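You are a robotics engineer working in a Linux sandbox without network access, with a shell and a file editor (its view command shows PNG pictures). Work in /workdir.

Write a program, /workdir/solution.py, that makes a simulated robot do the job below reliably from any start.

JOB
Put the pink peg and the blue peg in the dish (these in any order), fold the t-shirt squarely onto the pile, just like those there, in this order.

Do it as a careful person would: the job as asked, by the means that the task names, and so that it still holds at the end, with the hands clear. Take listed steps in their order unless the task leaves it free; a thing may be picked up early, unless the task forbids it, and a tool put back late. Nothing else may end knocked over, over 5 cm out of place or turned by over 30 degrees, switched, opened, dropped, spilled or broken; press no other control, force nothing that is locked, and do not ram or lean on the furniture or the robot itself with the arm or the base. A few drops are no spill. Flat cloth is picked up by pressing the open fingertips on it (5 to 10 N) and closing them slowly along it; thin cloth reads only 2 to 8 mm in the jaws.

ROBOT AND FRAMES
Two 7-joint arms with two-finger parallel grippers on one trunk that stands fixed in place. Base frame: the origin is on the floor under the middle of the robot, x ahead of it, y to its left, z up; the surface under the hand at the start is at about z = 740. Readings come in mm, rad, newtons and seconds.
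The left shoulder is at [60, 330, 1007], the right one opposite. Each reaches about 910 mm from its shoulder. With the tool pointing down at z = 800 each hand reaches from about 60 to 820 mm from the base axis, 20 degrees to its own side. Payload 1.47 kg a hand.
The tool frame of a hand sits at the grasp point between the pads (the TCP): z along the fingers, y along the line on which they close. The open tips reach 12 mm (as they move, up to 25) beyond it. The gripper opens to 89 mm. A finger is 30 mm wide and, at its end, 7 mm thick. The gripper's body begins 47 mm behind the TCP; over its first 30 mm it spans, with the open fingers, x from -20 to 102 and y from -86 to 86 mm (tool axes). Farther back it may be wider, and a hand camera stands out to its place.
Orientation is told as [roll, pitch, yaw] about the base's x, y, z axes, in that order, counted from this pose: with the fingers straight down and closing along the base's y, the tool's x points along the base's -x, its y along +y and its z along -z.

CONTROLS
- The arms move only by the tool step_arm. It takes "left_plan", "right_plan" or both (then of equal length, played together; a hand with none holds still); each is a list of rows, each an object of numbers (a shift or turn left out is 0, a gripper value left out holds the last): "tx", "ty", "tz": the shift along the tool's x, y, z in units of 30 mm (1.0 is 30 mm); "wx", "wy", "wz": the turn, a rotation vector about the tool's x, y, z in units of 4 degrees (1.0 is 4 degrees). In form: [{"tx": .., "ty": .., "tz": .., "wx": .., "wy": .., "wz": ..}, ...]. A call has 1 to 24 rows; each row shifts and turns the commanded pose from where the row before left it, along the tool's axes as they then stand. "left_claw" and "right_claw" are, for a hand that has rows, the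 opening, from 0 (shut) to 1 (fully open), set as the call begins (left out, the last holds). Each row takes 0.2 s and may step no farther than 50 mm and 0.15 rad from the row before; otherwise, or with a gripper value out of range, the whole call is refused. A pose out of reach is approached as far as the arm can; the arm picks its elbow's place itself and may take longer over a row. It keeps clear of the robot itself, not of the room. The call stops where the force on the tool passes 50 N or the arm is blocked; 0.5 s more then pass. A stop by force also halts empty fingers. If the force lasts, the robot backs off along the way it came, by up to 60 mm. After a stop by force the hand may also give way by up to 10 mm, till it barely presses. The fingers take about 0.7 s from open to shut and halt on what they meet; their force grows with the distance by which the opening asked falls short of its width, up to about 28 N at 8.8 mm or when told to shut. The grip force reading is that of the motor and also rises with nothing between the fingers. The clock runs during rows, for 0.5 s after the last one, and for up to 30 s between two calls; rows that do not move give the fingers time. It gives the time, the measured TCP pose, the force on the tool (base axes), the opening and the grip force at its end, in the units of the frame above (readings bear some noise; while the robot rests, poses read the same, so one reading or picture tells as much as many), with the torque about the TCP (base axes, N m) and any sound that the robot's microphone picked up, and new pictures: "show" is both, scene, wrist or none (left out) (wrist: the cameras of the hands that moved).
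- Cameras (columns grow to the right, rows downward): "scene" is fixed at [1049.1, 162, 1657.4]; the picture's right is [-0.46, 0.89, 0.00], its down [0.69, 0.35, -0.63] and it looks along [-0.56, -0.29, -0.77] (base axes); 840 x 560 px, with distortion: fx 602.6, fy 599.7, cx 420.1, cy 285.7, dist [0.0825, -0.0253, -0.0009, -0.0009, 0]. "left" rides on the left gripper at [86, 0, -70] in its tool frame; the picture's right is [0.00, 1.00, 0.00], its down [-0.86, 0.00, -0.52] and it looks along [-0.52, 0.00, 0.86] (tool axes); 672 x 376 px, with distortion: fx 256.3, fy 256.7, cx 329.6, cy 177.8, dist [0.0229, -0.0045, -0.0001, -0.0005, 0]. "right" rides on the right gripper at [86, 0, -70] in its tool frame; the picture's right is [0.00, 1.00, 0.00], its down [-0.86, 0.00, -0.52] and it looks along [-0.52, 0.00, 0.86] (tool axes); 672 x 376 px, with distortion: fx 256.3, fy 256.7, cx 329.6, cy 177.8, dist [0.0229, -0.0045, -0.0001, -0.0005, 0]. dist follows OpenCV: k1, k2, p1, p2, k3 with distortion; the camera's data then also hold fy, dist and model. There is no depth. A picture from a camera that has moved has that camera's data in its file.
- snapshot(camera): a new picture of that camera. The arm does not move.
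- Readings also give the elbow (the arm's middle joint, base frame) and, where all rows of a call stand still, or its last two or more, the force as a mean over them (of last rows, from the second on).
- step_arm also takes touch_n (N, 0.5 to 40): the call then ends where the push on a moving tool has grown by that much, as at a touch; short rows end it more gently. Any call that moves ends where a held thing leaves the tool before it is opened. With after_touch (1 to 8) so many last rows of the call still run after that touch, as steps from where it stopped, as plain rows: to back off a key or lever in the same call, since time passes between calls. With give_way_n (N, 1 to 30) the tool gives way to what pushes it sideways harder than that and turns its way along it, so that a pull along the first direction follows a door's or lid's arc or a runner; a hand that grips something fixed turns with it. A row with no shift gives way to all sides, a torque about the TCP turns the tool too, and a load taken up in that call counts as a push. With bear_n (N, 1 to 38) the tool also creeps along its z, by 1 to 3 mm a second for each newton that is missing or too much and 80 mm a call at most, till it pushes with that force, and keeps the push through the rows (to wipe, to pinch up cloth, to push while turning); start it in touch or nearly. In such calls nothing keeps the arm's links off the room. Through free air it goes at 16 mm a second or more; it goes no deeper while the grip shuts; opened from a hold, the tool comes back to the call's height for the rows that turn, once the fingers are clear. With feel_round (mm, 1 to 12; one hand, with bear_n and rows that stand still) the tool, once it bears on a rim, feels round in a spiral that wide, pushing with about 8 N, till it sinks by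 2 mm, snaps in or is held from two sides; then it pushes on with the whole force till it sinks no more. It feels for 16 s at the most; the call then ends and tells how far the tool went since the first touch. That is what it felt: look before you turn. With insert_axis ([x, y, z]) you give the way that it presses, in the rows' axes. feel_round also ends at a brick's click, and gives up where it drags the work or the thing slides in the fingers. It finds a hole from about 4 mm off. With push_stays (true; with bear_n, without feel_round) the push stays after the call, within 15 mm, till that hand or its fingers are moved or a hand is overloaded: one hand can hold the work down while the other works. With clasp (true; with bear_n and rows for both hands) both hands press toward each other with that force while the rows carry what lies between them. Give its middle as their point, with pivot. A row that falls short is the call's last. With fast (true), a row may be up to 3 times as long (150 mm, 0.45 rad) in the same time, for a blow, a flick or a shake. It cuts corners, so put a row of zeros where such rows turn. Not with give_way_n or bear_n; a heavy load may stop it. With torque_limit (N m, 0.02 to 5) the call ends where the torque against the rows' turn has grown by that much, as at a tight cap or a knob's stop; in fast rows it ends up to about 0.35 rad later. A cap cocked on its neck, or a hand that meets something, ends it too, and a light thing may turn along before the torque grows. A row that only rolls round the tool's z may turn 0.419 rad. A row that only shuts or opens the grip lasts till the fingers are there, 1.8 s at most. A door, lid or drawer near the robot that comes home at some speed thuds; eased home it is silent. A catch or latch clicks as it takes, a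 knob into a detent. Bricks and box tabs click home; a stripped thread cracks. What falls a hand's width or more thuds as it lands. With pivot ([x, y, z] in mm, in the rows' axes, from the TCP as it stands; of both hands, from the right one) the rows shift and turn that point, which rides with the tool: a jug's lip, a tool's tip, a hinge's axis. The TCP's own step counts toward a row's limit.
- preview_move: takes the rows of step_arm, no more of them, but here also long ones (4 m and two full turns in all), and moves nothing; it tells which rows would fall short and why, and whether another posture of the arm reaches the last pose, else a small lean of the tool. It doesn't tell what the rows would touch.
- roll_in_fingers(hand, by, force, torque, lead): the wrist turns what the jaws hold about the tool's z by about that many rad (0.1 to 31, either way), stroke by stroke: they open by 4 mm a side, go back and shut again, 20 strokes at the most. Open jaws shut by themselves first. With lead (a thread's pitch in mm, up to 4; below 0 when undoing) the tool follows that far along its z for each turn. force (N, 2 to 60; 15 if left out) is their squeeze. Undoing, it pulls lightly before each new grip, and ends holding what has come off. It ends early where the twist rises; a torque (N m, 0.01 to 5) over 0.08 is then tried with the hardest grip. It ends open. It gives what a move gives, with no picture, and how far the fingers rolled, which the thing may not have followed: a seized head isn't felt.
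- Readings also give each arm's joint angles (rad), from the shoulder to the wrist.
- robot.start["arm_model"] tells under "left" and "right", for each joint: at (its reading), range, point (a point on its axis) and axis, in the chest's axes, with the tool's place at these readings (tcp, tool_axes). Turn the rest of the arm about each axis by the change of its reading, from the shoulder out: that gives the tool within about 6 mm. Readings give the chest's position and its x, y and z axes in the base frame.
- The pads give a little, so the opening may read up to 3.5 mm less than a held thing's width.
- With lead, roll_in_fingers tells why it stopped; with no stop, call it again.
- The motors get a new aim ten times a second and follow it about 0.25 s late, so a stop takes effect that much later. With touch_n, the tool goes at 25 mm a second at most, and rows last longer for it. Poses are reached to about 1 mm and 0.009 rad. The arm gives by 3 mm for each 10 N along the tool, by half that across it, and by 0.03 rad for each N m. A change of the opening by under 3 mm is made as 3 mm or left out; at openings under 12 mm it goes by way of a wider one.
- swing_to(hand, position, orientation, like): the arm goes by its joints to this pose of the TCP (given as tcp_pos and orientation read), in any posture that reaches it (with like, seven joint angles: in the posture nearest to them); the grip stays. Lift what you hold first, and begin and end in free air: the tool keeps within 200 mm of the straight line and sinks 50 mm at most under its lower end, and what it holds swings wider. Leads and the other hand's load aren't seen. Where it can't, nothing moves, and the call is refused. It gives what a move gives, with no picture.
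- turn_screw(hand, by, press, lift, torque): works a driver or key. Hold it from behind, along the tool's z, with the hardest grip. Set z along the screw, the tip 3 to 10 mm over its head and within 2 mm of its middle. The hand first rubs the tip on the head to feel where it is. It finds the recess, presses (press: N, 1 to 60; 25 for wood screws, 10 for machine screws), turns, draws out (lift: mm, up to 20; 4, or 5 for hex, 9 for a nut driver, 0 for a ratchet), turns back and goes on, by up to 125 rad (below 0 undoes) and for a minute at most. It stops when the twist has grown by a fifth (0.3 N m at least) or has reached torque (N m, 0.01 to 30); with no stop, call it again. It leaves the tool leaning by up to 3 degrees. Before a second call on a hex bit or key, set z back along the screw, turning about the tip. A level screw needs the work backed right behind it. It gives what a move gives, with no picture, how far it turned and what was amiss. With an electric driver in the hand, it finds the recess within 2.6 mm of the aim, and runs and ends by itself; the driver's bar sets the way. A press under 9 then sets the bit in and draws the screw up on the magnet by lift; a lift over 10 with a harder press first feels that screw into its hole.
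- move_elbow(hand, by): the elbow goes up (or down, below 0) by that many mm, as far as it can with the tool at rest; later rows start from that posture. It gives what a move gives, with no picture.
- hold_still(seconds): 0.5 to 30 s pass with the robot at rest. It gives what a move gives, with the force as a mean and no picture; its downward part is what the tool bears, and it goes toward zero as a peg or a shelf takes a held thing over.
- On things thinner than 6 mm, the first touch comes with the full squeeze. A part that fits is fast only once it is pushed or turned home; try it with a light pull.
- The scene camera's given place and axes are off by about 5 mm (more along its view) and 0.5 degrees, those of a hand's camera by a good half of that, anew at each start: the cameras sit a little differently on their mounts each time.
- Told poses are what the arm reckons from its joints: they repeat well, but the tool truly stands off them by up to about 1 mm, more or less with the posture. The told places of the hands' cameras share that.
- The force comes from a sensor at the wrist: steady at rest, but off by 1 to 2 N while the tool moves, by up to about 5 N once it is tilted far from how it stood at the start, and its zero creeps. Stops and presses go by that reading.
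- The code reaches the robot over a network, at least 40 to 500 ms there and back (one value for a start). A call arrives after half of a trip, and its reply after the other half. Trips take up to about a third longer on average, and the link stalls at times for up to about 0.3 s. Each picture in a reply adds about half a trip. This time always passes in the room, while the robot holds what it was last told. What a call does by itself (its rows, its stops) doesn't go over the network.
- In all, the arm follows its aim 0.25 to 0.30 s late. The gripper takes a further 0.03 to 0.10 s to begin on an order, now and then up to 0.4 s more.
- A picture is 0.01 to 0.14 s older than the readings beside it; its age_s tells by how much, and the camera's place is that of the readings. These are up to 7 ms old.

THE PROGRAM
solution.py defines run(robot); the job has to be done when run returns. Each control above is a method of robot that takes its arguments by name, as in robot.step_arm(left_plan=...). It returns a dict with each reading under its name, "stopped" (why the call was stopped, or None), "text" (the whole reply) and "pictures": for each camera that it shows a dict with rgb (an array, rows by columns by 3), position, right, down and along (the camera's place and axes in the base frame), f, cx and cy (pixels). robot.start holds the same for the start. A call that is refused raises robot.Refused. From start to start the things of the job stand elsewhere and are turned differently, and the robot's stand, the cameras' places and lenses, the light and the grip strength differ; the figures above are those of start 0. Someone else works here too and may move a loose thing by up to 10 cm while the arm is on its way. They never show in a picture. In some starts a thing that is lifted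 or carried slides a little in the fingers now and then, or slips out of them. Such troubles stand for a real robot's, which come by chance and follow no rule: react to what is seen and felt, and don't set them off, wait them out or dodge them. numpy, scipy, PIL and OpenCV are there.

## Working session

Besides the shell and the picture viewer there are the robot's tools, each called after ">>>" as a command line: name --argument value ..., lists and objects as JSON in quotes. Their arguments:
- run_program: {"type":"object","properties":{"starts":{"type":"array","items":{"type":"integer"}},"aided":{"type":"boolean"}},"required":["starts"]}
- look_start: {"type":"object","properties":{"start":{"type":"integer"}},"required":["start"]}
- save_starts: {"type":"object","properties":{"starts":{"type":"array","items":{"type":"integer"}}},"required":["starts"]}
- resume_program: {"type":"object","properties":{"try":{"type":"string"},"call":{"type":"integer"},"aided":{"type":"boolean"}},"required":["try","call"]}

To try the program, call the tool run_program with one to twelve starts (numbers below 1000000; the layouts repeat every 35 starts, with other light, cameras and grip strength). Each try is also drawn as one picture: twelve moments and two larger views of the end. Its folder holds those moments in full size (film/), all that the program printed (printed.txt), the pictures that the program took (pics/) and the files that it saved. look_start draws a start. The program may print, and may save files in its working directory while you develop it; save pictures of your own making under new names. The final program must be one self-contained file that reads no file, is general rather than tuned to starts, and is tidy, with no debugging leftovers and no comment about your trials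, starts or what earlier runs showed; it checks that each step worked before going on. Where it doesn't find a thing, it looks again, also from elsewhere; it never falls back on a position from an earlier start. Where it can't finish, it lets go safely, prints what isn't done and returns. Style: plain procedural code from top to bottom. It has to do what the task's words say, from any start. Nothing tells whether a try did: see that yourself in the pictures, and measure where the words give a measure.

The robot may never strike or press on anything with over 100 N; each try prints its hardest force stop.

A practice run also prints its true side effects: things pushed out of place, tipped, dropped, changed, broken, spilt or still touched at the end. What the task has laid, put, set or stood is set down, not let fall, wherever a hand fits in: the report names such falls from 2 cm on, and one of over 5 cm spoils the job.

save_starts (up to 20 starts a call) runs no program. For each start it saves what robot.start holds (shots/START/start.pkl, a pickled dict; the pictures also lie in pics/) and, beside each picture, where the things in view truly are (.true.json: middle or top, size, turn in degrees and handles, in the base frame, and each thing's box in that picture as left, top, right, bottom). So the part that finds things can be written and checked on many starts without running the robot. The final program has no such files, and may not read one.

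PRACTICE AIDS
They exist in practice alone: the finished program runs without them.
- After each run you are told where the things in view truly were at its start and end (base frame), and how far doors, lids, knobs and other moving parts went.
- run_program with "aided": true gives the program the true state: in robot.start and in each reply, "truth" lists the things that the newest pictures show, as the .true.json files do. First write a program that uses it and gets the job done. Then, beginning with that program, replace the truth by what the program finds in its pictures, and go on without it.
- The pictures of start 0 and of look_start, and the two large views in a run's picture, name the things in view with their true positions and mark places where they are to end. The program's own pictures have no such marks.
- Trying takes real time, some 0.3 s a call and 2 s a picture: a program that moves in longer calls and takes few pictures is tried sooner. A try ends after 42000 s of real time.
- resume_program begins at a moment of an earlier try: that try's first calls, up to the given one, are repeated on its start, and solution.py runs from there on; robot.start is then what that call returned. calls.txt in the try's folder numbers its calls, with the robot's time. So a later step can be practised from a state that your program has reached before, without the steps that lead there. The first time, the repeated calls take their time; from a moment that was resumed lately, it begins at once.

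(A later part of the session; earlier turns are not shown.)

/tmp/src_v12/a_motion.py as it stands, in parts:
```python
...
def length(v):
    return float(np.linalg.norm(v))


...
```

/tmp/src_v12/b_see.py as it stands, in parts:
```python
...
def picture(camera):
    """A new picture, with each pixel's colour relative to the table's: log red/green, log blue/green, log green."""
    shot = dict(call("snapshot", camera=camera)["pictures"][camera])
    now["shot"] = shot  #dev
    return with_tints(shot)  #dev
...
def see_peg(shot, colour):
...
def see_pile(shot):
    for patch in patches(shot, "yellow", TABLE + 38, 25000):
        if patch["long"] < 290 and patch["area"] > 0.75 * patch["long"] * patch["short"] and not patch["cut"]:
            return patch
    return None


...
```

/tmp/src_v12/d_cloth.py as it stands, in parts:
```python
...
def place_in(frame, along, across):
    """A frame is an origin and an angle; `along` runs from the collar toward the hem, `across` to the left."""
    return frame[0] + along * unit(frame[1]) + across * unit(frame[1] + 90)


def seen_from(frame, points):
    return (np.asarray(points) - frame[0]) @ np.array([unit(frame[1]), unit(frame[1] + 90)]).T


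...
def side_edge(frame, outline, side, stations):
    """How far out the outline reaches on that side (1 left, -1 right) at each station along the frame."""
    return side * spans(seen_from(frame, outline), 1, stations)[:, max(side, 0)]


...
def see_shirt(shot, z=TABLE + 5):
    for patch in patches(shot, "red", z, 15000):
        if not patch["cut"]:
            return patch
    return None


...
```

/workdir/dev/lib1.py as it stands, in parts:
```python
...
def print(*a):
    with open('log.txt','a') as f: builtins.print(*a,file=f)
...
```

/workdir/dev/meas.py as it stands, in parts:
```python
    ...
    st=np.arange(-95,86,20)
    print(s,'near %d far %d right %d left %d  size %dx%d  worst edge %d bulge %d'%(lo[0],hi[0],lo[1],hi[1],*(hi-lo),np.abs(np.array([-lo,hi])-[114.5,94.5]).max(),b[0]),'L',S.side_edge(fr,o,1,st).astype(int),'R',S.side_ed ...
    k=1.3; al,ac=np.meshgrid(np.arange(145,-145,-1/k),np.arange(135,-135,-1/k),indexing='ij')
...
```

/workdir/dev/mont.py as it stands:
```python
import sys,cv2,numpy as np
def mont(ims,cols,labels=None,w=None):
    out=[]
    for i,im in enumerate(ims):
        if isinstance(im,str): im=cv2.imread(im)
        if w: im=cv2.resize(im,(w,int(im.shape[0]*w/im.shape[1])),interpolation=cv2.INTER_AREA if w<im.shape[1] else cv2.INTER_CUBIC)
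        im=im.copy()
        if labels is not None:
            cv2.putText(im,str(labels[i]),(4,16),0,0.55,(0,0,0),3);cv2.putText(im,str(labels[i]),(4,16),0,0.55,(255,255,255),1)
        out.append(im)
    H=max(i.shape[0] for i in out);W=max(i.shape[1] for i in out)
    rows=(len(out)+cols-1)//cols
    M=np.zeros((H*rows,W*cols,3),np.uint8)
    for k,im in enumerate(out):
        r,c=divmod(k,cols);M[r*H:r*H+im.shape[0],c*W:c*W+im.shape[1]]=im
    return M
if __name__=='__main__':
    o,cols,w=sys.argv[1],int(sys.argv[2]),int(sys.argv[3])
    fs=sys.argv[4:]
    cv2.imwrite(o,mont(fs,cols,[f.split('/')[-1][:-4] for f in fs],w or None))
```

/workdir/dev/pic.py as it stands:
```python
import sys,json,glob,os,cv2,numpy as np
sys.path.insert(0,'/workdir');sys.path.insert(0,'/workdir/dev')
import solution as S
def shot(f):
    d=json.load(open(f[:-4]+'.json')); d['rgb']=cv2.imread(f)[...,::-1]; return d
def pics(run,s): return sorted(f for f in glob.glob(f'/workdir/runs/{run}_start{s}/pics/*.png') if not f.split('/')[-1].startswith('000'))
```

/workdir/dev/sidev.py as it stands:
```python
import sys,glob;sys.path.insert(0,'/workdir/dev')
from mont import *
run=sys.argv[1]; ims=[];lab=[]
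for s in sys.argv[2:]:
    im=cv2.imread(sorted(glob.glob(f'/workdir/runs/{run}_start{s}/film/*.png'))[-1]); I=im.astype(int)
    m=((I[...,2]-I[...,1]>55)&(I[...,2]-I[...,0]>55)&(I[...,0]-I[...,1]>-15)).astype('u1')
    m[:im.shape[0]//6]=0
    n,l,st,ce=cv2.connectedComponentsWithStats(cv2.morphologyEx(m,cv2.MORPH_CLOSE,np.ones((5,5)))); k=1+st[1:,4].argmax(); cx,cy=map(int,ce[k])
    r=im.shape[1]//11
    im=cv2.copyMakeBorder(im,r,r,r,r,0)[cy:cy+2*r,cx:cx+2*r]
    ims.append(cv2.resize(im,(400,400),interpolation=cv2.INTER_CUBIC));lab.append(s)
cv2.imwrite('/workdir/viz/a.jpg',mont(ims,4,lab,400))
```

>>> run_program --starts '[1295,1297,1299,1300,1302,1303,1307,1309,1315,1321,1326,1328]' --aided false

```text
start 1295: the program ran to its end; ended at 382 s after 199 calls; force stops 0; side effects: none; picture: runs/031_start1295/film.png
truly, at the start (base frame, mm): pink peg middle [292.0, 283.0, 754.0], turned -133.0 degrees; line dish top [521.0, 309.0, 744.0], turned -58.0 degrees; blue peg middle [343.0, 236.0, 754.0], turned -133.0 degrees; red t-shirt middle [714.0, -459.0, 772.0], its own corners (two of the hem, then the upper outer ends) [[644.0, -495.0, 741.0], [706.0, -458.0, 741.0], [799.0, -529.0, 741.0], [633.0, -411.0, 741.0]], the middle of its top edge [800.0, -446.0, 745.0], 21% lying open; folded yellow t-shirt middle [353.0, -369.0, 771.0], turned -82.0 degrees; wooden mat middle [318.0, 259.0, 743.0], turned -133.0 degrees; folded blue t-shirt middle [364.0, -359.0, 750.0], turned -85.0 degrees; dish middle [521.0, 309.0, 760.0], turned -58.0 degrees
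truly, at the end (base frame, mm): pink peg middle [511.0, 303.0, 752.0], turned 122.0 degrees; line dish top [523.0, 310.0, 744.0], turned -58.0 degrees; blue peg middle [536.0, 319.0, 752.0], turned 123.0 degrees; red t-shirt middle [336.0, -370.0, 797.0], its own corners (two of the hem, then the upper outer ends) [[413.0, -313.0, 789.0], [412.0, -393.0, 790.0], [349.0, -413.0, 797.0], [336.0, -331.0, 792.0]], the middle of its top edge [459.0, -345.0, 783.0], 27% lying open; folded yellow t-shirt middle [353.0, -369.0, 771.0], turned -82.0 degrees; folded blue t-shirt middle [364.0, -359.0, 750.0], turned -85.0 degrees

start 1297: the program ran to its end; ended at 292 s after 186 calls; force stops 0; side effects: none; picture: runs/031_start1297/film.png
truly, at the start (base frame, mm): pink peg middle [363.0, 238.0, 754.0], turned 170.0 degrees; line dish top [559.0, 244.0, 744.0], turned -65.0 degrees; blue peg middle [350.0, 170.0, 754.0], turned 170.0 degrees; red t-shirt middle [706.0, -469.0, 772.0], its own corners (two of the hem, then the upper outer ends) [[628.0, -483.0, 741.0], [699.0, -466.0, 741.0], [767.0, -561.0, 741.0], [643.0, -399.0, 741.0]], the middle of its top edge [792.0, -482.0, 745.0], 21% lying open; wooden mat middle [357.0, 204.0, 743.0], turned 170.0 degrees; dish middle [559.0, 244.0, 760.0], turned -65.0 degrees; folded yellow t-shirt middle [340.0, -440.0, 771.0], turned -93.0 degrees; folded blue t-shirt middle [350.0, -441.0, 750.0], turned -96.0 degrees
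truly, at the end (base frame, mm): pink peg middle [548.0, 235.0, 752.0], turned 116.0 degrees; line dish top [560.0, 245.0, 744.0], turned -65.0 degrees; blue peg middle [574.0, 249.0, 752.0], turned 115.0 degrees; red t-shirt middle [327.0, -443.0, 796.0], its own corners (two of the hem, then the upper outer ends) [[421.0, -396.0, 788.0], [412.0, -506.0, 789.0], [344.0, -508.0, 791.0], [325.0, -424.0, 792.0]], the middle of its top edge [441.0, -453.0, 783.0], 28% lying open; folded yellow t-shirt middle [340.0, -440.0, 771.0], turned -93.0 degrees; folded blue t-shirt middle [350.0, -441.0, 750.0], turned -96.0 degrees

start 1299: the program ran to its end; ended at 321 s after 189 calls; force stops 0; side effects: none; picture: runs/031_start1299/film.png
truly, at the start (base frame, mm): pink peg middle [306.0, 341.0, 754.0], turned -177.0 degrees; line dish top [520.0, 401.0, 744.0], turned -79.0 degrees; blue peg middle [310.0, 271.0, 754.0], turned -177.0 degrees; red t-shirt middle [705.0, -361.0, 772.0], its own corners (two of the hem, then the upper outer ends) [[627.0, -376.0, 741.0], [698.0, -358.0, 741.0], [767.0, -452.0, 741.0], [640.0, -292.0, 741.0]], the middle of its top edge [791.0, -372.0, 745.0], 20% lying open; wooden mat middle [308.0, 306.0, 743.0], turned -177.0 degrees; folded yellow t-shirt middle [374.0, -331.0, 771.0], turned -112.0 degrees; folded blue t-shirt middle [383.0, -327.0, 750.0], turned -114.0 degrees; dish middle [520.0, 401.0, 760.0], turned -79.0 degrees
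truly, at the end (base frame, mm): pink peg middle [503.0, 391.0, 752.0], turned 102.0 degrees; line dish top [518.0, 400.0, 744.0], turned -79.0 degrees; blue peg middle [532.0, 400.0, 752.0], turned 100.0 degrees; red t-shirt middle [367.0, -321.0, 797.0], its own corners (two of the hem, then the upper outer ends) [[446.0, -322.0, 793.0], [425.0, -370.0, 788.0], [369.0, -353.0, 793.0], [400.0, -289.0, 798.0]], the middle of its top edge [482.0, -360.0, 785.0], 28% lying open; dish middle [518.0, 400.0, 760.0], turned -79.0 degrees; folded yellow t-shirt middle [374.0, -331.0, 771.0], turned -112.0 degrees; folded blue t-shirt middle [383.0, -327.0, 750.0], turned -114.0 degrees

start 1300: the program ran to its end; ended at 321 s after 195 calls; force stops 0; side effects: none; picture: runs/031_start1300/film.png
truly, at the start (base frame, mm): pink peg middle [375.0, 213.0, 754.0], turned 64.0 degrees; line dish top [553.0, 301.0, 744.0], turned -69.0 degrees; blue peg middle [312.0, 243.0, 754.0], turned 64.0 degrees; red t-shirt middle [731.0, -472.0, 772.0], its own corners (two of the hem, then the upper outer ends) [[652.0, -478.0, 741.0], [724.0, -469.0, 741.0], [781.0, -571.0, 741.0], [676.0, -396.0, 741.0]], the middle of its top edge [815.0, -494.0, 745.0], 20% lying open; folded yellow t-shirt middle [403.0, -331.0, 771.0], turned -87.0 degrees; folded blue t-shirt middle [415.0, -325.0, 750.0], turned -89.0 degrees; wooden mat middle [344.0, 228.0, 743.0], turned 64.0 degrees; dish middle [553.0, 301.0, 760.0], turned -69.0 degrees
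truly, at the end (base frame, mm): pink peg middle [540.0, 293.0, 752.0], turned -70.0 degrees; line dish top [554.0, 302.0, 744.0], turned -69.0 degrees; blue peg middle [568.0, 305.0, 752.0], turned -69.0 degrees; red t-shirt middle [400.0, -331.0, 795.0], its own corners (two of the hem, then the upper outer ends) [[475.0, -264.0, 786.0], [479.0, -396.0, 788.0], [428.0, -388.0, 800.0], [416.0, -308.0, 797.0]], the middle of its top edge [522.0, -335.0, 778.0], 30% lying open; folded yellow t-shirt middle [403.0, -331.0, 771.0], turned -87.0 degrees; folded blue t-shirt middle [415.0, -325.0, 750.0], turned -89.0 degrees
Not done with the t-shirt: laying it squarely on the pile failed.

start 1302: the program ran to its end; ended at 340 s after 188 calls; force stops 0; side effects: none; picture: runs/031_start1302/film.png
truly, at the start (base frame, mm): pink peg middle [349.0, 325.0, 754.0], turned -32.0 degrees; line dish top [574.0, 369.0, 744.0], turned -87.0 degrees; blue peg middle [386.0, 384.0, 754.0], turned -32.0 degrees; red t-shirt middle [748.0, -443.0, 772.0], its own corners (two of the hem, then the upper outer ends) [[670.0, -431.0, 741.0], [742.0, -438.0, 741.0], [776.0, -550.0, 741.0], [710.0, -357.0, 741.0]], the middle of its top edge [825.0, -483.0, 745.0], 21% lying open; folded yellow t-shirt middle [449.0, -283.0, 771.0], turned -101.0 degrees; folded blue t-shirt middle [458.0, -285.0, 750.0], turned -104.0 degrees; wooden mat middle [367.0, 355.0, 743.0], turned -32.0 degrees; dish middle [574.0, 369.0, 760.0], turned -87.0 degrees
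truly, at the end (base frame, mm): pink peg middle [558.0, 369.0, 752.0], turned 93.0 degrees; line dish top [574.0, 369.0, 744.0], turned -87.0 degrees; blue peg middle [588.0, 369.0, 752.0], turned 93.0 degrees; red t-shirt middle [441.0, -280.0, 799.0], its own corners (two of the hem, then the upper outer ends) [[503.0, -268.0, 786.0], [498.0, -325.0, 800.0], [448.0, -335.0, 801.0], [447.0, -261.0, 814.0]], the middle of its top edge [556.0, -310.0, 783.0], 27% lying open; wooden mat middle [368.0, 355.0, 743.0], turned -32.0 degrees; dish middle [574.0, 369.0, 760.0], turned -87.0 degrees

start 1303: the program ran to its end; ended at 353 s after 200 calls; force stops 0; side effects: none; picture: runs/031_start1303/film.png
truly, at the start (base frame, mm): pink peg middle [322.0, 750.0, 754.0], turned -61.0 degrees; line dish top [526.0, 791.0, 744.0], turned -88.0 degrees; blue peg middle [383.0, 784.0, 754.0], turned -61.0 degrees; red t-shirt middle [693.0, -12.0, 772.0], its own corners (two of the hem, then the upper outer ends) [[615.0, -27.0, 741.0], [686.0, -10.0, 741.0], [755.0, -104.0, 741.0], [628.0, 57.0, 741.0]], the middle of its top edge [779.0, -24.0, 745.0], 21% lying open; folded yellow t-shirt middle [388.0, 10.0, 771.0], turned -74.0 degrees; folded blue t-shirt middle [397.0, 22.0, 750.0], turned -77.0 degrees
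truly, at the end (base frame, mm): pink peg middle [514.0, 793.0, 752.0], turned -88.0 degrees; line dish top [529.0, 791.0, 744.0], turned -88.0 degrees; blue peg middle [545.0, 793.0, 752.0], turned -88.0 degrees; red t-shirt middle [381.0, 11.0, 797.0], its own corners (two of the hem, then the upper outer ends) [[443.0, 82.0, 789.0], [466.0, -47.0, 800.0], [430.0, -13.0, 801.0], [398.0, 81.0, 796.0]], the middle of its top edge [501.0, 44.0, 781.0], 29% lying open; wooden mat middle [353.0, 768.0, 743.0], turned -61.0 degrees; dish middle [529.0, 791.0, 760.0], turned -88.0 degrees

start 1307: the program ran to its end; ended at 356 s after 209 calls; force stops 0; side effects: none; picture: runs/031_start1307/film.png
truly, at the start (base frame, mm): pink peg middle [416.0, 350.0, 754.0], turned 31.0 degrees; line dish top [609.0, 297.0, 744.0], turned -103.0 degrees; blue peg middle [381.0, 410.0, 754.0], turned 31.0 degrees; red t-shirt middle [761.0, -373.0, 772.0], its own corners (two of the hem, then the upper outer ends) [[681.0, -371.0, 741.0], [754.0, -369.0, 741.0], [802.0, -475.0, 741.0], [712.0, -292.0, 741.0]], the middle of its top edge [842.0, -402.0, 745.0], 20% lying open; wooden mat middle [398.0, 380.0, 743.0], turned 31.0 degrees; dish middle [609.0, 297.0, 760.0], turned -103.0 degrees; folded yellow t-shirt middle [431.0, -333.0, 771.0], turned -98.0 degrees; folded blue t-shirt middle [441.0, -336.0, 750.0], turned -101.0 degrees
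truly, at the end (base frame, mm): pink peg middle [589.0, 304.0, 752.0], turned 78.0 degrees; line dish top [606.0, 298.0, 744.0], turned -103.0 degrees; blue peg middle [617.0, 296.0, 752.0], turned 78.0 degrees; red t-shirt middle [425.0, -330.0, 797.0], its own corners (two of the hem, then the upper outer ends) [[508.0, -309.0, 789.0], [487.0, -374.0, 787.0], [456.0, -379.0, 799.0], [436.0, -287.0, 801.0]], the middle of its top edge [543.0, -348.0, 783.0], 27% lying open; wooden mat middle [399.0, 380.0, 743.0], turned 31.0 degrees; folded yellow t-shirt middle [431.0, -333.0, 771.0], turned -98.0 degrees; folded blue t-shirt middle [441.0, -336.0, 750.0], turned -101.0 degrees

start 1309: the program ran to its end; ended at 413 s after 210 calls; force stops 0; side effects: none; picture: runs/031_start1309/film.png
truly, at the start (base frame, mm): pink peg middle [273.0, 164.0, 754.0], turned -114.0 degrees; line dish top [486.0, 82.0, 744.0], turned -98.0 degrees; blue peg middle [337.0, 135.0, 754.0], turned -114.0 degrees; red t-shirt middle [720.0, -598.0, 772.0], its own corners (two of the hem, then the upper outer ends) [[642.0, -616.0, 741.0], [712.0, -596.0, 741.0], [785.0, -687.0, 741.0], [653.0, -531.0, 741.0]], the middle of its top edge [806.0, -607.0, 745.0], 21% lying open; dish middle [486.0, 82.0, 760.0], turned -98.0 degrees; folded yellow t-shirt middle [352.0, -591.0, 771.0], turned -103.0 degrees; folded blue t-shirt middle [362.0, -592.0, 750.0], turned -105.0 degrees; wooden mat middle [305.0, 150.0, 743.0], turned -114.0 degrees
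truly, at the end (base frame, mm): pink peg middle [468.0, 82.0, 752.0], turned -98.0 degrees; line dish top [485.0, 83.0, 744.0], turned -98.0 degrees; blue peg middle [497.0, 79.0, 752.0], turned -99.0 degrees; red t-shirt middle [335.0, -582.0, 796.0], its own corners (two of the hem, then the upper outer ends) [[425.0, -566.0, 790.0], [399.0, -666.0, 803.0], [352.0, -651.0, 801.0], [380.0, -546.0, 798.0]], the middle of its top edge [451.0, -607.0, 783.0], 27% lying open; folded yellow t-shirt middle [349.0, -589.0, 771.0], turned -104.0 degrees; folded blue t-shirt middle [359.0, -595.0, 750.0], turned -102.0 degrees

start 1315: the program ran to its end; ended at 319 s after 188 calls; force stops 0; side effects: none; picture: runs/031_start1315/film.png
truly, at the start (base frame, mm): pink peg middle [398.0, 335.0, 754.0], turned 83.0 degrees; line dish top [579.0, 305.0, 744.0], turned -94.0 degrees; blue peg middle [329.0, 344.0, 754.0], turned 83.0 degrees; red t-shirt middle [735.0, -440.0, 772.0], its own corners (two of the hem, then the upper outer ends) [[661.0, -469.0, 741.0], [728.0, -439.0, 741.0], [813.0, -518.0, 741.0], [659.0, -384.0, 741.0]], the middle of its top edge [822.0, -435.0, 745.0], 21% lying open; folded yellow t-shirt middle [430.0, -371.0, 771.0], turned -117.0 degrees; folded blue t-shirt middle [439.0, -368.0, 750.0], turned -120.0 degrees; wooden mat middle [364.0, 340.0, 743.0], turned 83.0 degrees; dish middle [579.0, 305.0, 760.0], turned -94.0 degrees
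truly, at the end (base frame, mm): pink peg middle [565.0, 309.0, 752.0], turned 86.0 degrees; line dish top [579.0, 305.0, 744.0], turned -94.0 degrees; blue peg middle [594.0, 306.0, 752.0], turned 86.0 degrees; red t-shirt middle [420.0, -362.0, 797.0], its own corners (two of the hem, then the upper outer ends) [[510.0, -364.0, 786.0], [468.0, -421.0, 789.0], [410.0, -409.0, 792.0], [427.0, -352.0, 795.0]], the middle of its top edge [532.0, -411.0, 783.0], 29% lying open; folded yellow t-shirt middle [430.0, -371.0, 771.0], turned -117.0 degrees; folded blue t-shirt middle [439.0, -368.0, 750.0], turned -120.0 degrees; wooden mat middle [364.0, 340.0, 743.0], turned 83.0 degrees

start 1321: the program ran to its end; ended at 375 s after 201 calls; force stops 0; side effects: none; picture: runs/031_start1321/film.png
truly, at the start (base frame, mm): pink peg middle [376.0, 519.0, 754.0], turned 36.0 degrees; line dish top [547.0, 572.0, 744.0], turned -76.0 degrees; blue peg middle [335.0, 576.0, 754.0], turned 36.0 degrees; red t-shirt middle [640.0, -160.0, 772.0], its own corners (two of the hem, then the upper outer ends) [[564.0, -182.0, 741.0], [633.0, -158.0, 741.0], [710.0, -245.0, 741.0], [570.0, -97.0, 741.0]], the middle of its top edge [727.0, -164.0, 745.0], 21% lying open; wooden mat middle [355.0, 547.0, 743.0], turned 36.0 degrees; dish middle [547.0, 572.0, 760.0], turned -76.0 degrees; folded yellow t-shirt middle [331.0, -109.0, 771.0], turned -82.0 degrees; folded blue t-shirt middle [342.0, -99.0, 750.0], turned -85.0 degrees
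truly, at the end (base frame, mm): pink peg middle [531.0, 569.0, 752.0], turned 105.0 degrees; line dish top [547.0, 572.0, 744.0], turned -76.0 degrees; blue peg middle [561.0, 577.0, 752.0], turned 104.0 degrees; red t-shirt middle [324.0, -117.0, 797.0], its own corners (two of the hem, then the upper outer ends) [[397.0, -50.0, 789.0], [404.0, -132.0, 794.0], [362.0, -165.0, 796.0], [326.0, -93.0, 799.0]], the middle of its top edge [447.0, -104.0, 781.0], 27% lying open; wooden mat middle [356.0, 547.0, 743.0], turned 36.0 degrees; dish middle [547.0, 572.0, 760.0], turned -76.0 degrees

start 1326: the program ran to its end; ended at 391 s after 207 calls; force stops 0; side effects: none; picture: runs/031_start1326/film.png
truly, at the start (base frame, mm): pink peg middle [295.0, 736.0, 754.0], turned -85.0 degrees; line dish top [521.0, 771.0, 744.0], turned -91.0 degrees; blue peg middle [365.0, 743.0, 754.0], turned -85.0 degrees; red t-shirt middle [666.0, 8.0, 772.0], its own corners (two of the hem, then the upper outer ends) [[590.0, 30.0, 741.0], [661.0, 13.0, 741.0], [679.0, -102.0, 741.0], [641.0, 99.0, 741.0]], the middle of its top edge [737.0, -42.0, 745.0], 21% lying open; folded yellow t-shirt middle [378.0, 53.0, 771.0], turned -114.0 degrees; folded blue t-shirt middle [387.0, 58.0, 750.0], turned -117.0 degrees; wooden mat middle [330.0, 740.0, 743.0], turned -85.0 degrees
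truly, at the end (base frame, mm): pink peg middle [509.0, 788.0, 752.0], turned -88.0 degrees; line dish top [524.0, 772.0, 744.0], turned -90.0 degrees; blue peg middle [539.0, 772.0, 752.0], turned -89.0 degrees; red t-shirt middle [368.0, 60.0, 796.0], its own corners (two of the hem, then the upper outer ends) [[460.0, 66.0, 789.0], [401.0, -12.0, 797.0], [399.0, 0.0, 796.0], [395.0, 63.0, 790.0]], the middle of its top edge [487.0, 12.0, 781.0], 29% lying open; wooden mat middle [330.0, 740.0, 743.0], turned -85.0 degrees; dish middle [524.0, 772.0, 760.0], turned -90.0 degrees

start 1328: the program ran to its end; ended at 334 s after 188 calls; force stops 0; side effects: none; picture: runs/031_start1328/film.png
truly, at the start (base frame, mm): pink peg middle [279.0, 323.0, 754.0], turned -116.0 degrees; line dish top [490.0, 335.0, 744.0], turned -95.0 degrees; blue peg middle [342.0, 293.0, 754.0], turned -116.0 degrees; red t-shirt middle [730.0, -404.0, 772.0], its own corners (two of the hem, then the upper outer ends) [[654.0, -425.0, 741.0], [723.0, -402.0, 741.0], [799.0, -490.0, 741.0], [660.0, -340.0, 741.0]], the middle of its top edge [817.0, -408.0, 745.0], 20% lying open; dish middle [490.0, 335.0, 760.0], turned -95.0 degrees; folded yellow t-shirt middle [375.0, -276.0, 771.0], turned -110.0 degrees; folded blue t-shirt middle [384.0, -272.0, 750.0], turned -113.0 degrees; wooden mat middle [311.0, 308.0, 743.0], turned -116.0 degrees
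truly, at the end (base frame, mm): pink peg middle [470.0, 339.0, 752.0], turned -94.0 degrees; line dish top [488.0, 334.0, 744.0], turned -95.0 degrees; blue peg middle [500.0, 336.0, 752.0], turned -94.0 degrees; red t-shirt middle [365.0, -271.0, 795.0], its own corners (two of the hem, then the upper outer ends) [[473.0, -270.0, 789.0], [432.0, -335.0, 793.0], [362.0, -331.0, 795.0], [375.0, -239.0, 798.0]], the middle of its top edge [473.0, -305.0, 783.0], 27% lying open; dish middle [488.0, 334.0, 760.0], turned -95.0 degrees
```

```bash
cd /workdir && md5sum solution.py && python - <<'PY'
s=open('dev/meas.py').read()
s=s.replace("print(s,'near","print(s,'side',b[1],'near")
open('dev/meas.py','w').write(s)
PY
rm -f viz/a.jpg; python dev/meas.py 031 1295:353:-369:-82 1297:340:-440:-93 1299:374:-331:-112 1300:403:-331:-87 1302:449:-283:-101 1303:388:10:-74 1307:431:-333:-98 1309:349:-589:-104 1315:430:-371:-117 1321:331:-109:-82 1326:378:53:-114 1328:375:-276:-110 | cut -c1-100; cp viz/a.jpg viz/meas31.jpg; rm viz/a.jpg; python dev/sidev.py 031 1295 1297 1299 1300 1302 1303 1307 1309 1315 1321 1326 1328; python -c "
import cv2; im=cv2.imread('viz/a.jpg'); cv2.imwrite('viz/side31.jpg',cv2.resize(im,None,fx=.8,fy=.8,interpolation=cv2.INTER_AREA))"
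```

```text
38f6b7775dd0398a33d35efc938371bf  solution.py
1295 side -1 near -119 far 126 right -92 left 95  size 246x188  worst edge 12 bulge 10 L [95 90 89 8
1297 side 1 near -117 far 113 right -97 left 95  size 231x192  worst edge 2 bulge 10 L [89 84 91 94 
1299 side -1 near -115 far 120 right -85 left 102  size 235x188  worst edge 8 bulge 5 L [ 89  89  93
1300 side 1 near -109 far 127 right -98 left 104  size 237x203  worst edge 12 bulge 16 L [ 95  93  9
1302 side 1 near -110 far 121 right -88 left 99  size 231x187  worst edge 6 bulge 6 L [95 96 96 96 9
1303 side -1 near -107 far 126 right -100 left 96  size 233x197  worst edge 11 bulge 11 L [85 86 88 
1307 side 1 near -105 far 121 right -86 left 96  size 227x183  worst edge 8 bulge 6 L [87 89 92 93 9
1309 side -1 near -121 far 115 right -93 left 103  size 236x197  worst edge 9 bulge 10 L [ 89  90  9
1315 side -1 near -126 far 114 right -88 left 104  size 241x192  worst edge 12 bulge 7 L [ 94  96  9
1321 side 1 near -113 far 119 right -97 left 81  size 232x179  worst edge 13 bulge 5 L [78 78 75 78 
1326 side -1 near -117 far 120 right -94 left 102  size 238x196  worst edge 7 bulge 7 L [ 91  93  95
1328 side -1 near -112 far 112 right -87 left 99  size 224x187  worst edge 7 bulge 7 L [98 94 97 98 
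```

View /workdir/viz/meas31.jpg

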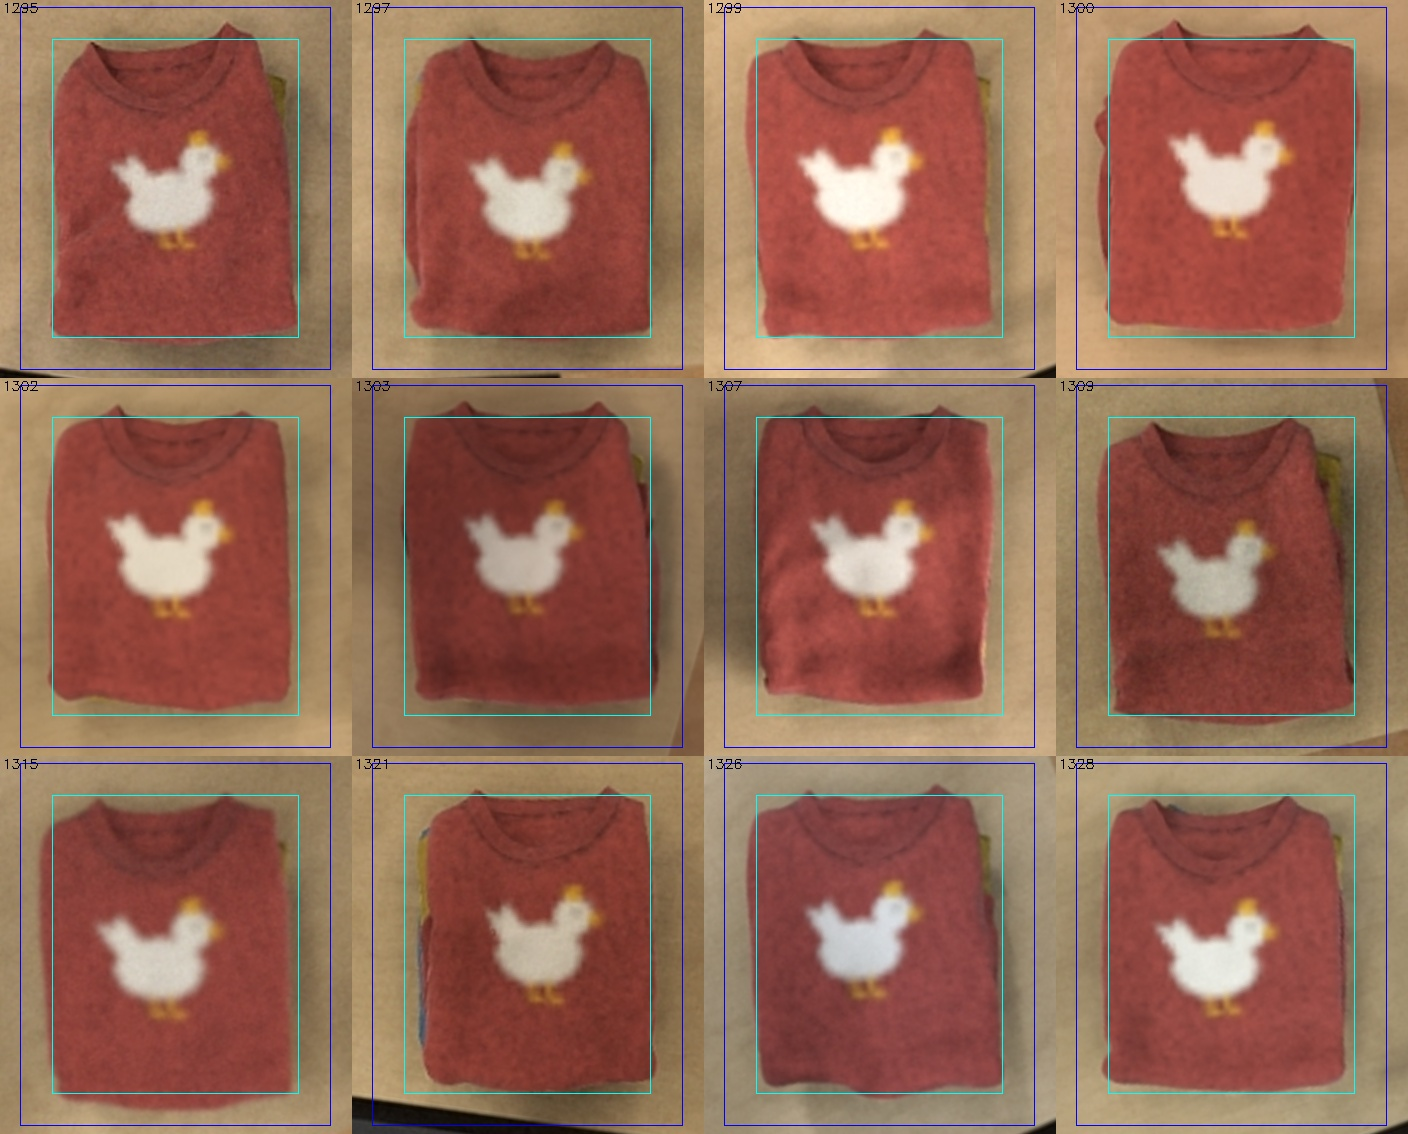

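View /workdir/viz/side31.jpg

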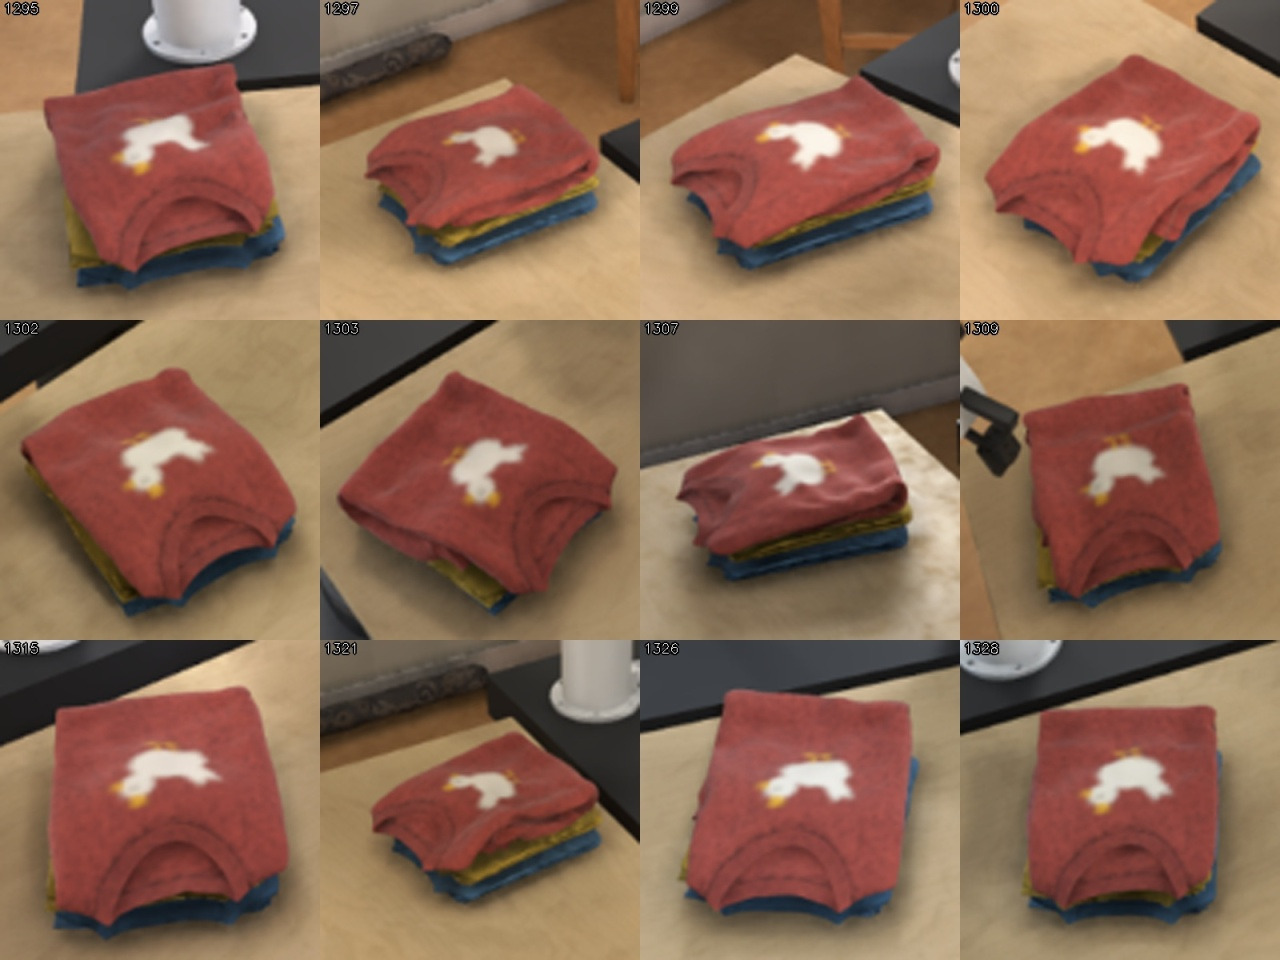

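```bash
cd /workdir && python - <<'PY'
import glob,sys
for d in sorted(glob.glob('runs/031_start*')):
    L=[l.split() for l in open(d+'/calls.txt') if l[0].isdigit()]
    print(d[-4:],''.join({'step_arm':'.','snapshot':'P','swing_to':'s'}.get(l[3],'?') for l in L))
PY
rm -f viz/a.jpg; python dev/tuckseq.py 031:1300:403:-331:-87:2 031:1295:353:-369:-82:1 031:1309:349:-589:-104:1; python - <<'PY'
import sys,glob;sys.path.insert(0,'/workdir/dev')
import cv2,numpy as np
from mont import *
ims=[];lab=[]
for d in sorted(glob.glob('/workdir/runs/031_start*')):
    best=None
    for f in sorted(glob.glob(d+'/film/*.png'))[::-1]:
        im=cv2.imread(f); I=im.astype(int)
        m=((I[...,1]-I[...,2]>25)&(I[...,1]-I[...,0]>-8)).astype('u1'); m[:im.shape[0]//4]=0
        n,l,st,ce=cv2.connectedComponentsWithStats(cv2.morphologyEx(m,cv2.MORPH_CLOSE,np.ones((9,9))))
        if n>1: k=1+st[1:,4].argmax(); cx,cy=map(int,ce[k]); break
    r=im.shape[1]//10; ims.append(cv2.resize(cv2.copyMakeBorder(im,r,r,r,r,0)[cy:cy+2*r,cx:cx+2*r],(200,200))); lab.append(d[-4:])
cv2.imwrite('/workdir/viz/dish31.jpg',mont(ims,6,lab,200))
PY
```

```text
1295 ssPP.sP......P....s.PPPP.sP......P....s.PPPPPssPsPsPs.......s.Pss.................ss.Pss.........ss.Pss.....P...ssPss.......ssPs.....P...s.Ps......s.Ps.......s.Pss........ss.Pss.PsPss...........ss.Ps
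1297 ssPP.sP......P....s.PPPP.sP......P....s.PPPPPssPsPsPs.......s.Pss................ss.Pss.........ss.Ps.....P...s.Ps.......s.Pss.....P...ssPss.......ssPss........ss.PsPsPss...........ss.Ps
1299 ssPP.sP......P....s.PPPP.sP......P....s.PPPPPssPsPsPs.......s.Pss.................ss.Pss.........ss.Pss.....P...ssPss.......ssPs.....P...s.Ps.......s.Pss........ss.Pss.PsPss...........ss.Ps
1300 ssPP.sP......P....s.PPPP.sP......P....s.PPPPPssPsPsPs.......s.Pss................ss.Pss.........ss.Pss.....P...ssPss.......ssPs.....P...s.Ps.......s.Pss........ss.Pss.PsPss...........ss.Ps...s.Ps
1302 ssPP.sP......P....s.PPPP.sP......P....s.PPPPPssPsPsPs.......s.Pss................ss.Pss.........ss.Pss.....P...ssPss.......ssPs.....P...s.Ps.......s.Pss........ss.Pss.PsPss...........ss.Ps
1303 ssPP.sP......P.P....s.PPsPP.sP......P....s.PPPPPssPssPssPss.......s.Pss.................ss.Pss.........ss.Pss.....P...ssPs.......s.Ps.....P...s.Ps.......s.Pss........ss.PsPsPss...........ss.Pss...ssPs
1307 ssPP.sP...s.PP.sP......P....s.PPPP.sP......P....s.PPPPPssPsPsPs.......s.Pss.................ss.Pss.........ss.Pss.....P...ssPss.......ssPs.....P...s.Ps......s.Ps.......s.Pss........ss.Pss.PsPss...........ss.Ps
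1309 ssPPsP.sP......P....s.PPPP.sP......P....s.PPPPPssPsPsPs.......s.Pss................ss.Pss.........ss.Ps.....P...s.Ps.......s.Pss.....P...ssPs.......s.Pss........ss.PsPsPs....sPsPss...........ss.Ps...s.Ps....sPs
1315 ssPP.sP......P....s.PPPP.sP......P....s.PPPPPssPsPsPs.......s.Pss................ss.Pss.........ss.Pss.....P...ssPss.......ssPs.....P...s.Ps.......s.Pss........ss.Pss.PsPss...........ss.Ps
1321 ssPP.sP......P....s.PPPP.sP......P....s.PPPPPssPPsPsPsPsPss.......ssPss................ss.Pss.........ss.Pss.....P...ssPs.......s.Ps.....P...s.Ps.......s.Pss........ss.Pss.PsPss...........ss.Pss...ssPs
1326 ssPP.sP......Ps.PP.sP.P......P....s.PPPP.sP......P....s.PPPPPssPssPssPss.......s.Pss............ss.Pss.........ss.Ps.....P...s.Ps.......s.Ps.....P...s.Ps.......s.Pss........ss.PsPsPss...........ss.Pss...ssPs
1328 ssPP.sP......P....s.PPPP.sP......P....s.PPPPPssPsPsPs.......s.Pss................ss.Pss.........ss.Pss.....P...ssPss.......ssPs.....P...s.Ps.......s.Pss........ss.Pss.PsPss...........ss.Ps
```

View /workdir/viz/a.jpg

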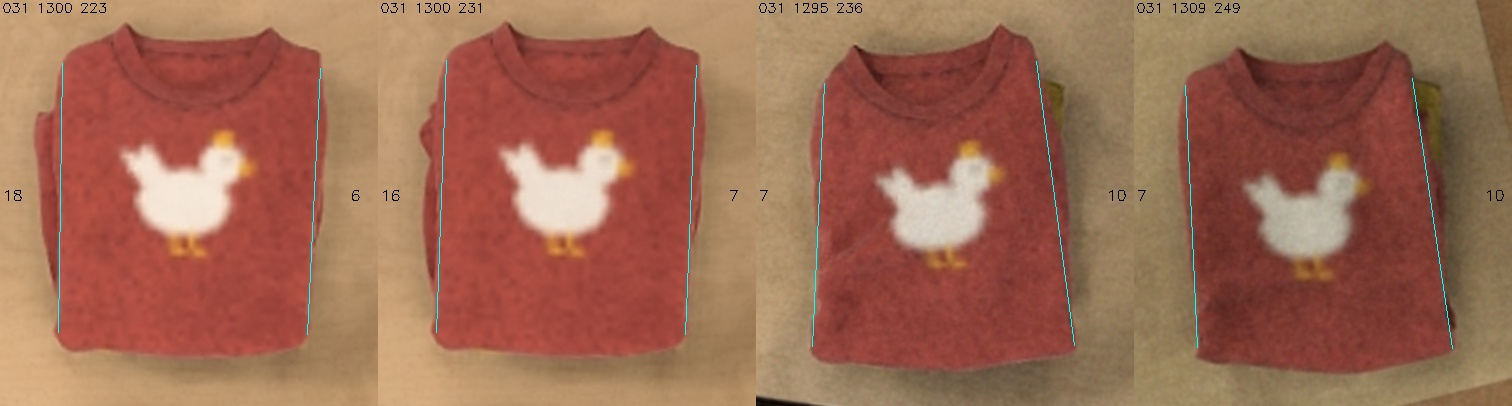

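View /workdir/viz/dish31.jpg

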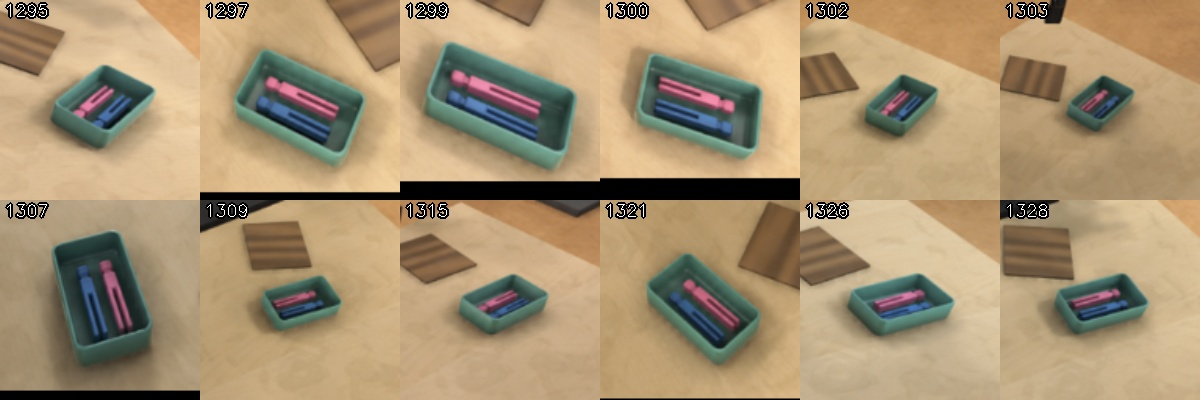

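```bash
cd /workdir && python - <<'PY'
import sys,glob;sys.path.insert(0,'/workdir/dev')
from pic import *
from mont import *
ims=[];lab=[]
for s,idx in ((1307,(1,2,4,5)),(1326,(2,3,5,6))):
    P=pics('031',s)
    for i in idx: ims.append(cv2.imread(P[i])); lab.append(f"{s} {P[i].split('/')[-1]}")
    for i in range(1,8):
        c=shot(P[i]); S.call=lambda *a,**k:{"pictures":{"c":c}}; p=S.see_peg(S.picture("c"),"pink")
        print(s,P[i].split('/')[-1],p and (p['middle'].round(),round(p['axis'])))
cv2.imwrite('viz/a.jpg',mont(ims,4,lab,390))
PY
```

```text
1307 005_left.png (array([417., 352.]), 31)
1307 008_left.png (array([415., 352.]), 30)
1307 016_left.png (array([408., 380.]), 34)
1307 017_left.png (array([408., 379.]), 35)
1307 021_left.png (array([407., 381.]), 34)
1307 029_left.png None
1307 038_left.png (array([591., 305.]), 78)
1326 005_left.png (array([298., 737.]), 92)
1326 008_left.png (array([296., 737.]), 95)
1326 017_left.png (array([473., 743.]), 95)
1326 021_left.png (array([476., 757.]), 94)
1326 022_left.png (array([476., 757.]), 94)
1326 026_left.png (array([480., 738.]), 94)
1326 028_left.png (array([480., 741.]), 95)
```

View /workdir/viz/a.jpg

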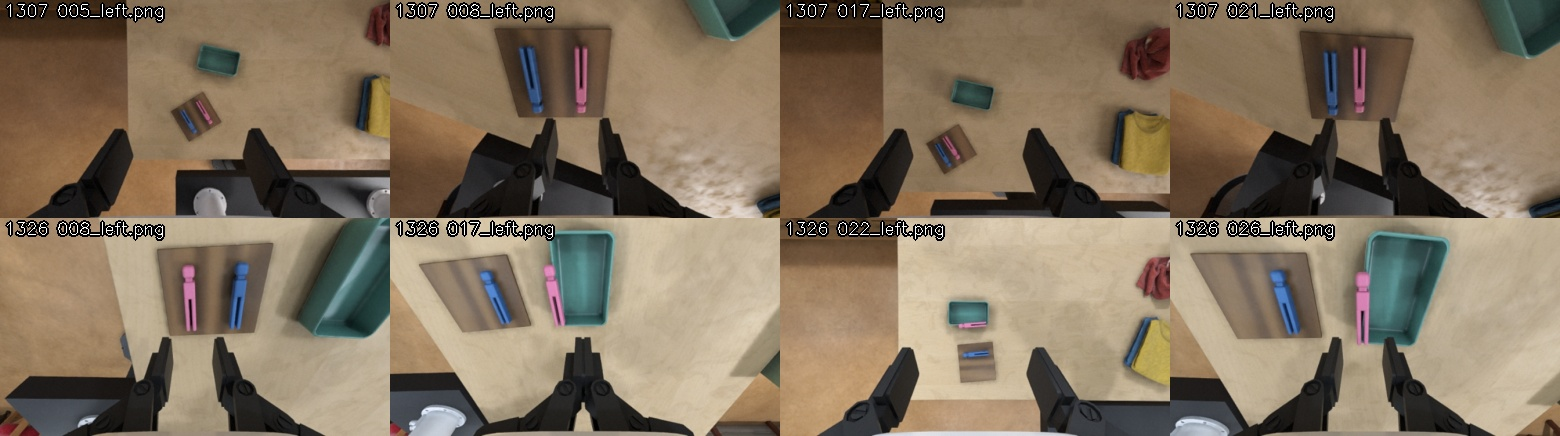

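```bash
cd /workdir && cat > dev/corner.py <<'PY'
# corner.py run start:x:y:yaw ... : the packet's side edges against those of the yellow shirt, station by station
import sys;sys.path.insert(0,'/workdir/dev')
from pic import *
def tints(sh):
    S.call=lambda *a,**k:{"pictures":{"c":sh}}
    return S.picture("c")
run=sys.argv[1]
for a in sys.argv[2:]:
    s,x,y,yaw=map(int,a.split(':')); fr=(np.array([x,y],float),yaw+90); P=pics(run,s)
    for f in P[::-1]:
        c=tints(shot(f)); y_=S.see_pile(c)
        if y_ and abs(c['position'][2]-1156)<25 and S.length(y_['middle']-c['position'][:2])<90: break
    yf=(y_['middle'],fr[1]); yo=y_['outline']; pts=S.seen_from(yf,yo); yf=(S.place_in(yf,*(pts.min(0)+pts.max(0))/2),fr[1])
    o=S.see_shirt(tints(shot(P[-1])),S.PILE_TOP+10)['outline']; st=np.array([-90,-45,0,45,70,85]); p=S.seen_from(fr,o)
    d=[S.side_edge(fr,o,k,st)-S.side_edge(yf,yo,k,st) for k in (1,-1)]
    tips=[p[k*p[:,1]>20] for k in (1,-1)]; tips=[t[t[:,0]>t[:,0].max()-2].mean(0) for t in tips]
    print(s,'yellow R',S.side_edge(yf,yo,-1,st).astype(int),'dL',d[0].astype(int),'dR',d[1].astype(int),'worst %d'%np.abs(d).max(),'collar off %d'%((tips[0][1]+tips[1][1])/2-(p[:,1].min()+p[:,1].max())/2))
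PY
python dev/corner.py 031 1295:353:-369:-82 1297:340:-440:-93 1299:374:-331:-112 1300:403:-331:-87 1302:449:-283:-101 1303:388:10:-74 1307:431:-333:-98 1309:349:-589:-104 1315:430:-371:-117 1321:331:-109:-82 1326:378:53:-114 1328:375:-276:-110; rm -f viz/a.jpg; python dev/stages.py 031 8 1295 1309
```

```text
Traceback (most recent call last):
  File "/workdir/dev/corner.py", line 13, in <module>
    yf=(y_['middle'],fr[1]); yo=y_['outline']; pts=S.seen_from(yf,yo); yf=(S.place_in(yf,*(pts.min(0)+pts.max(0))/2),fr[1])
        ~~^^^^^^^^^^
TypeError: 'NoneType' object is not subscriptable
```

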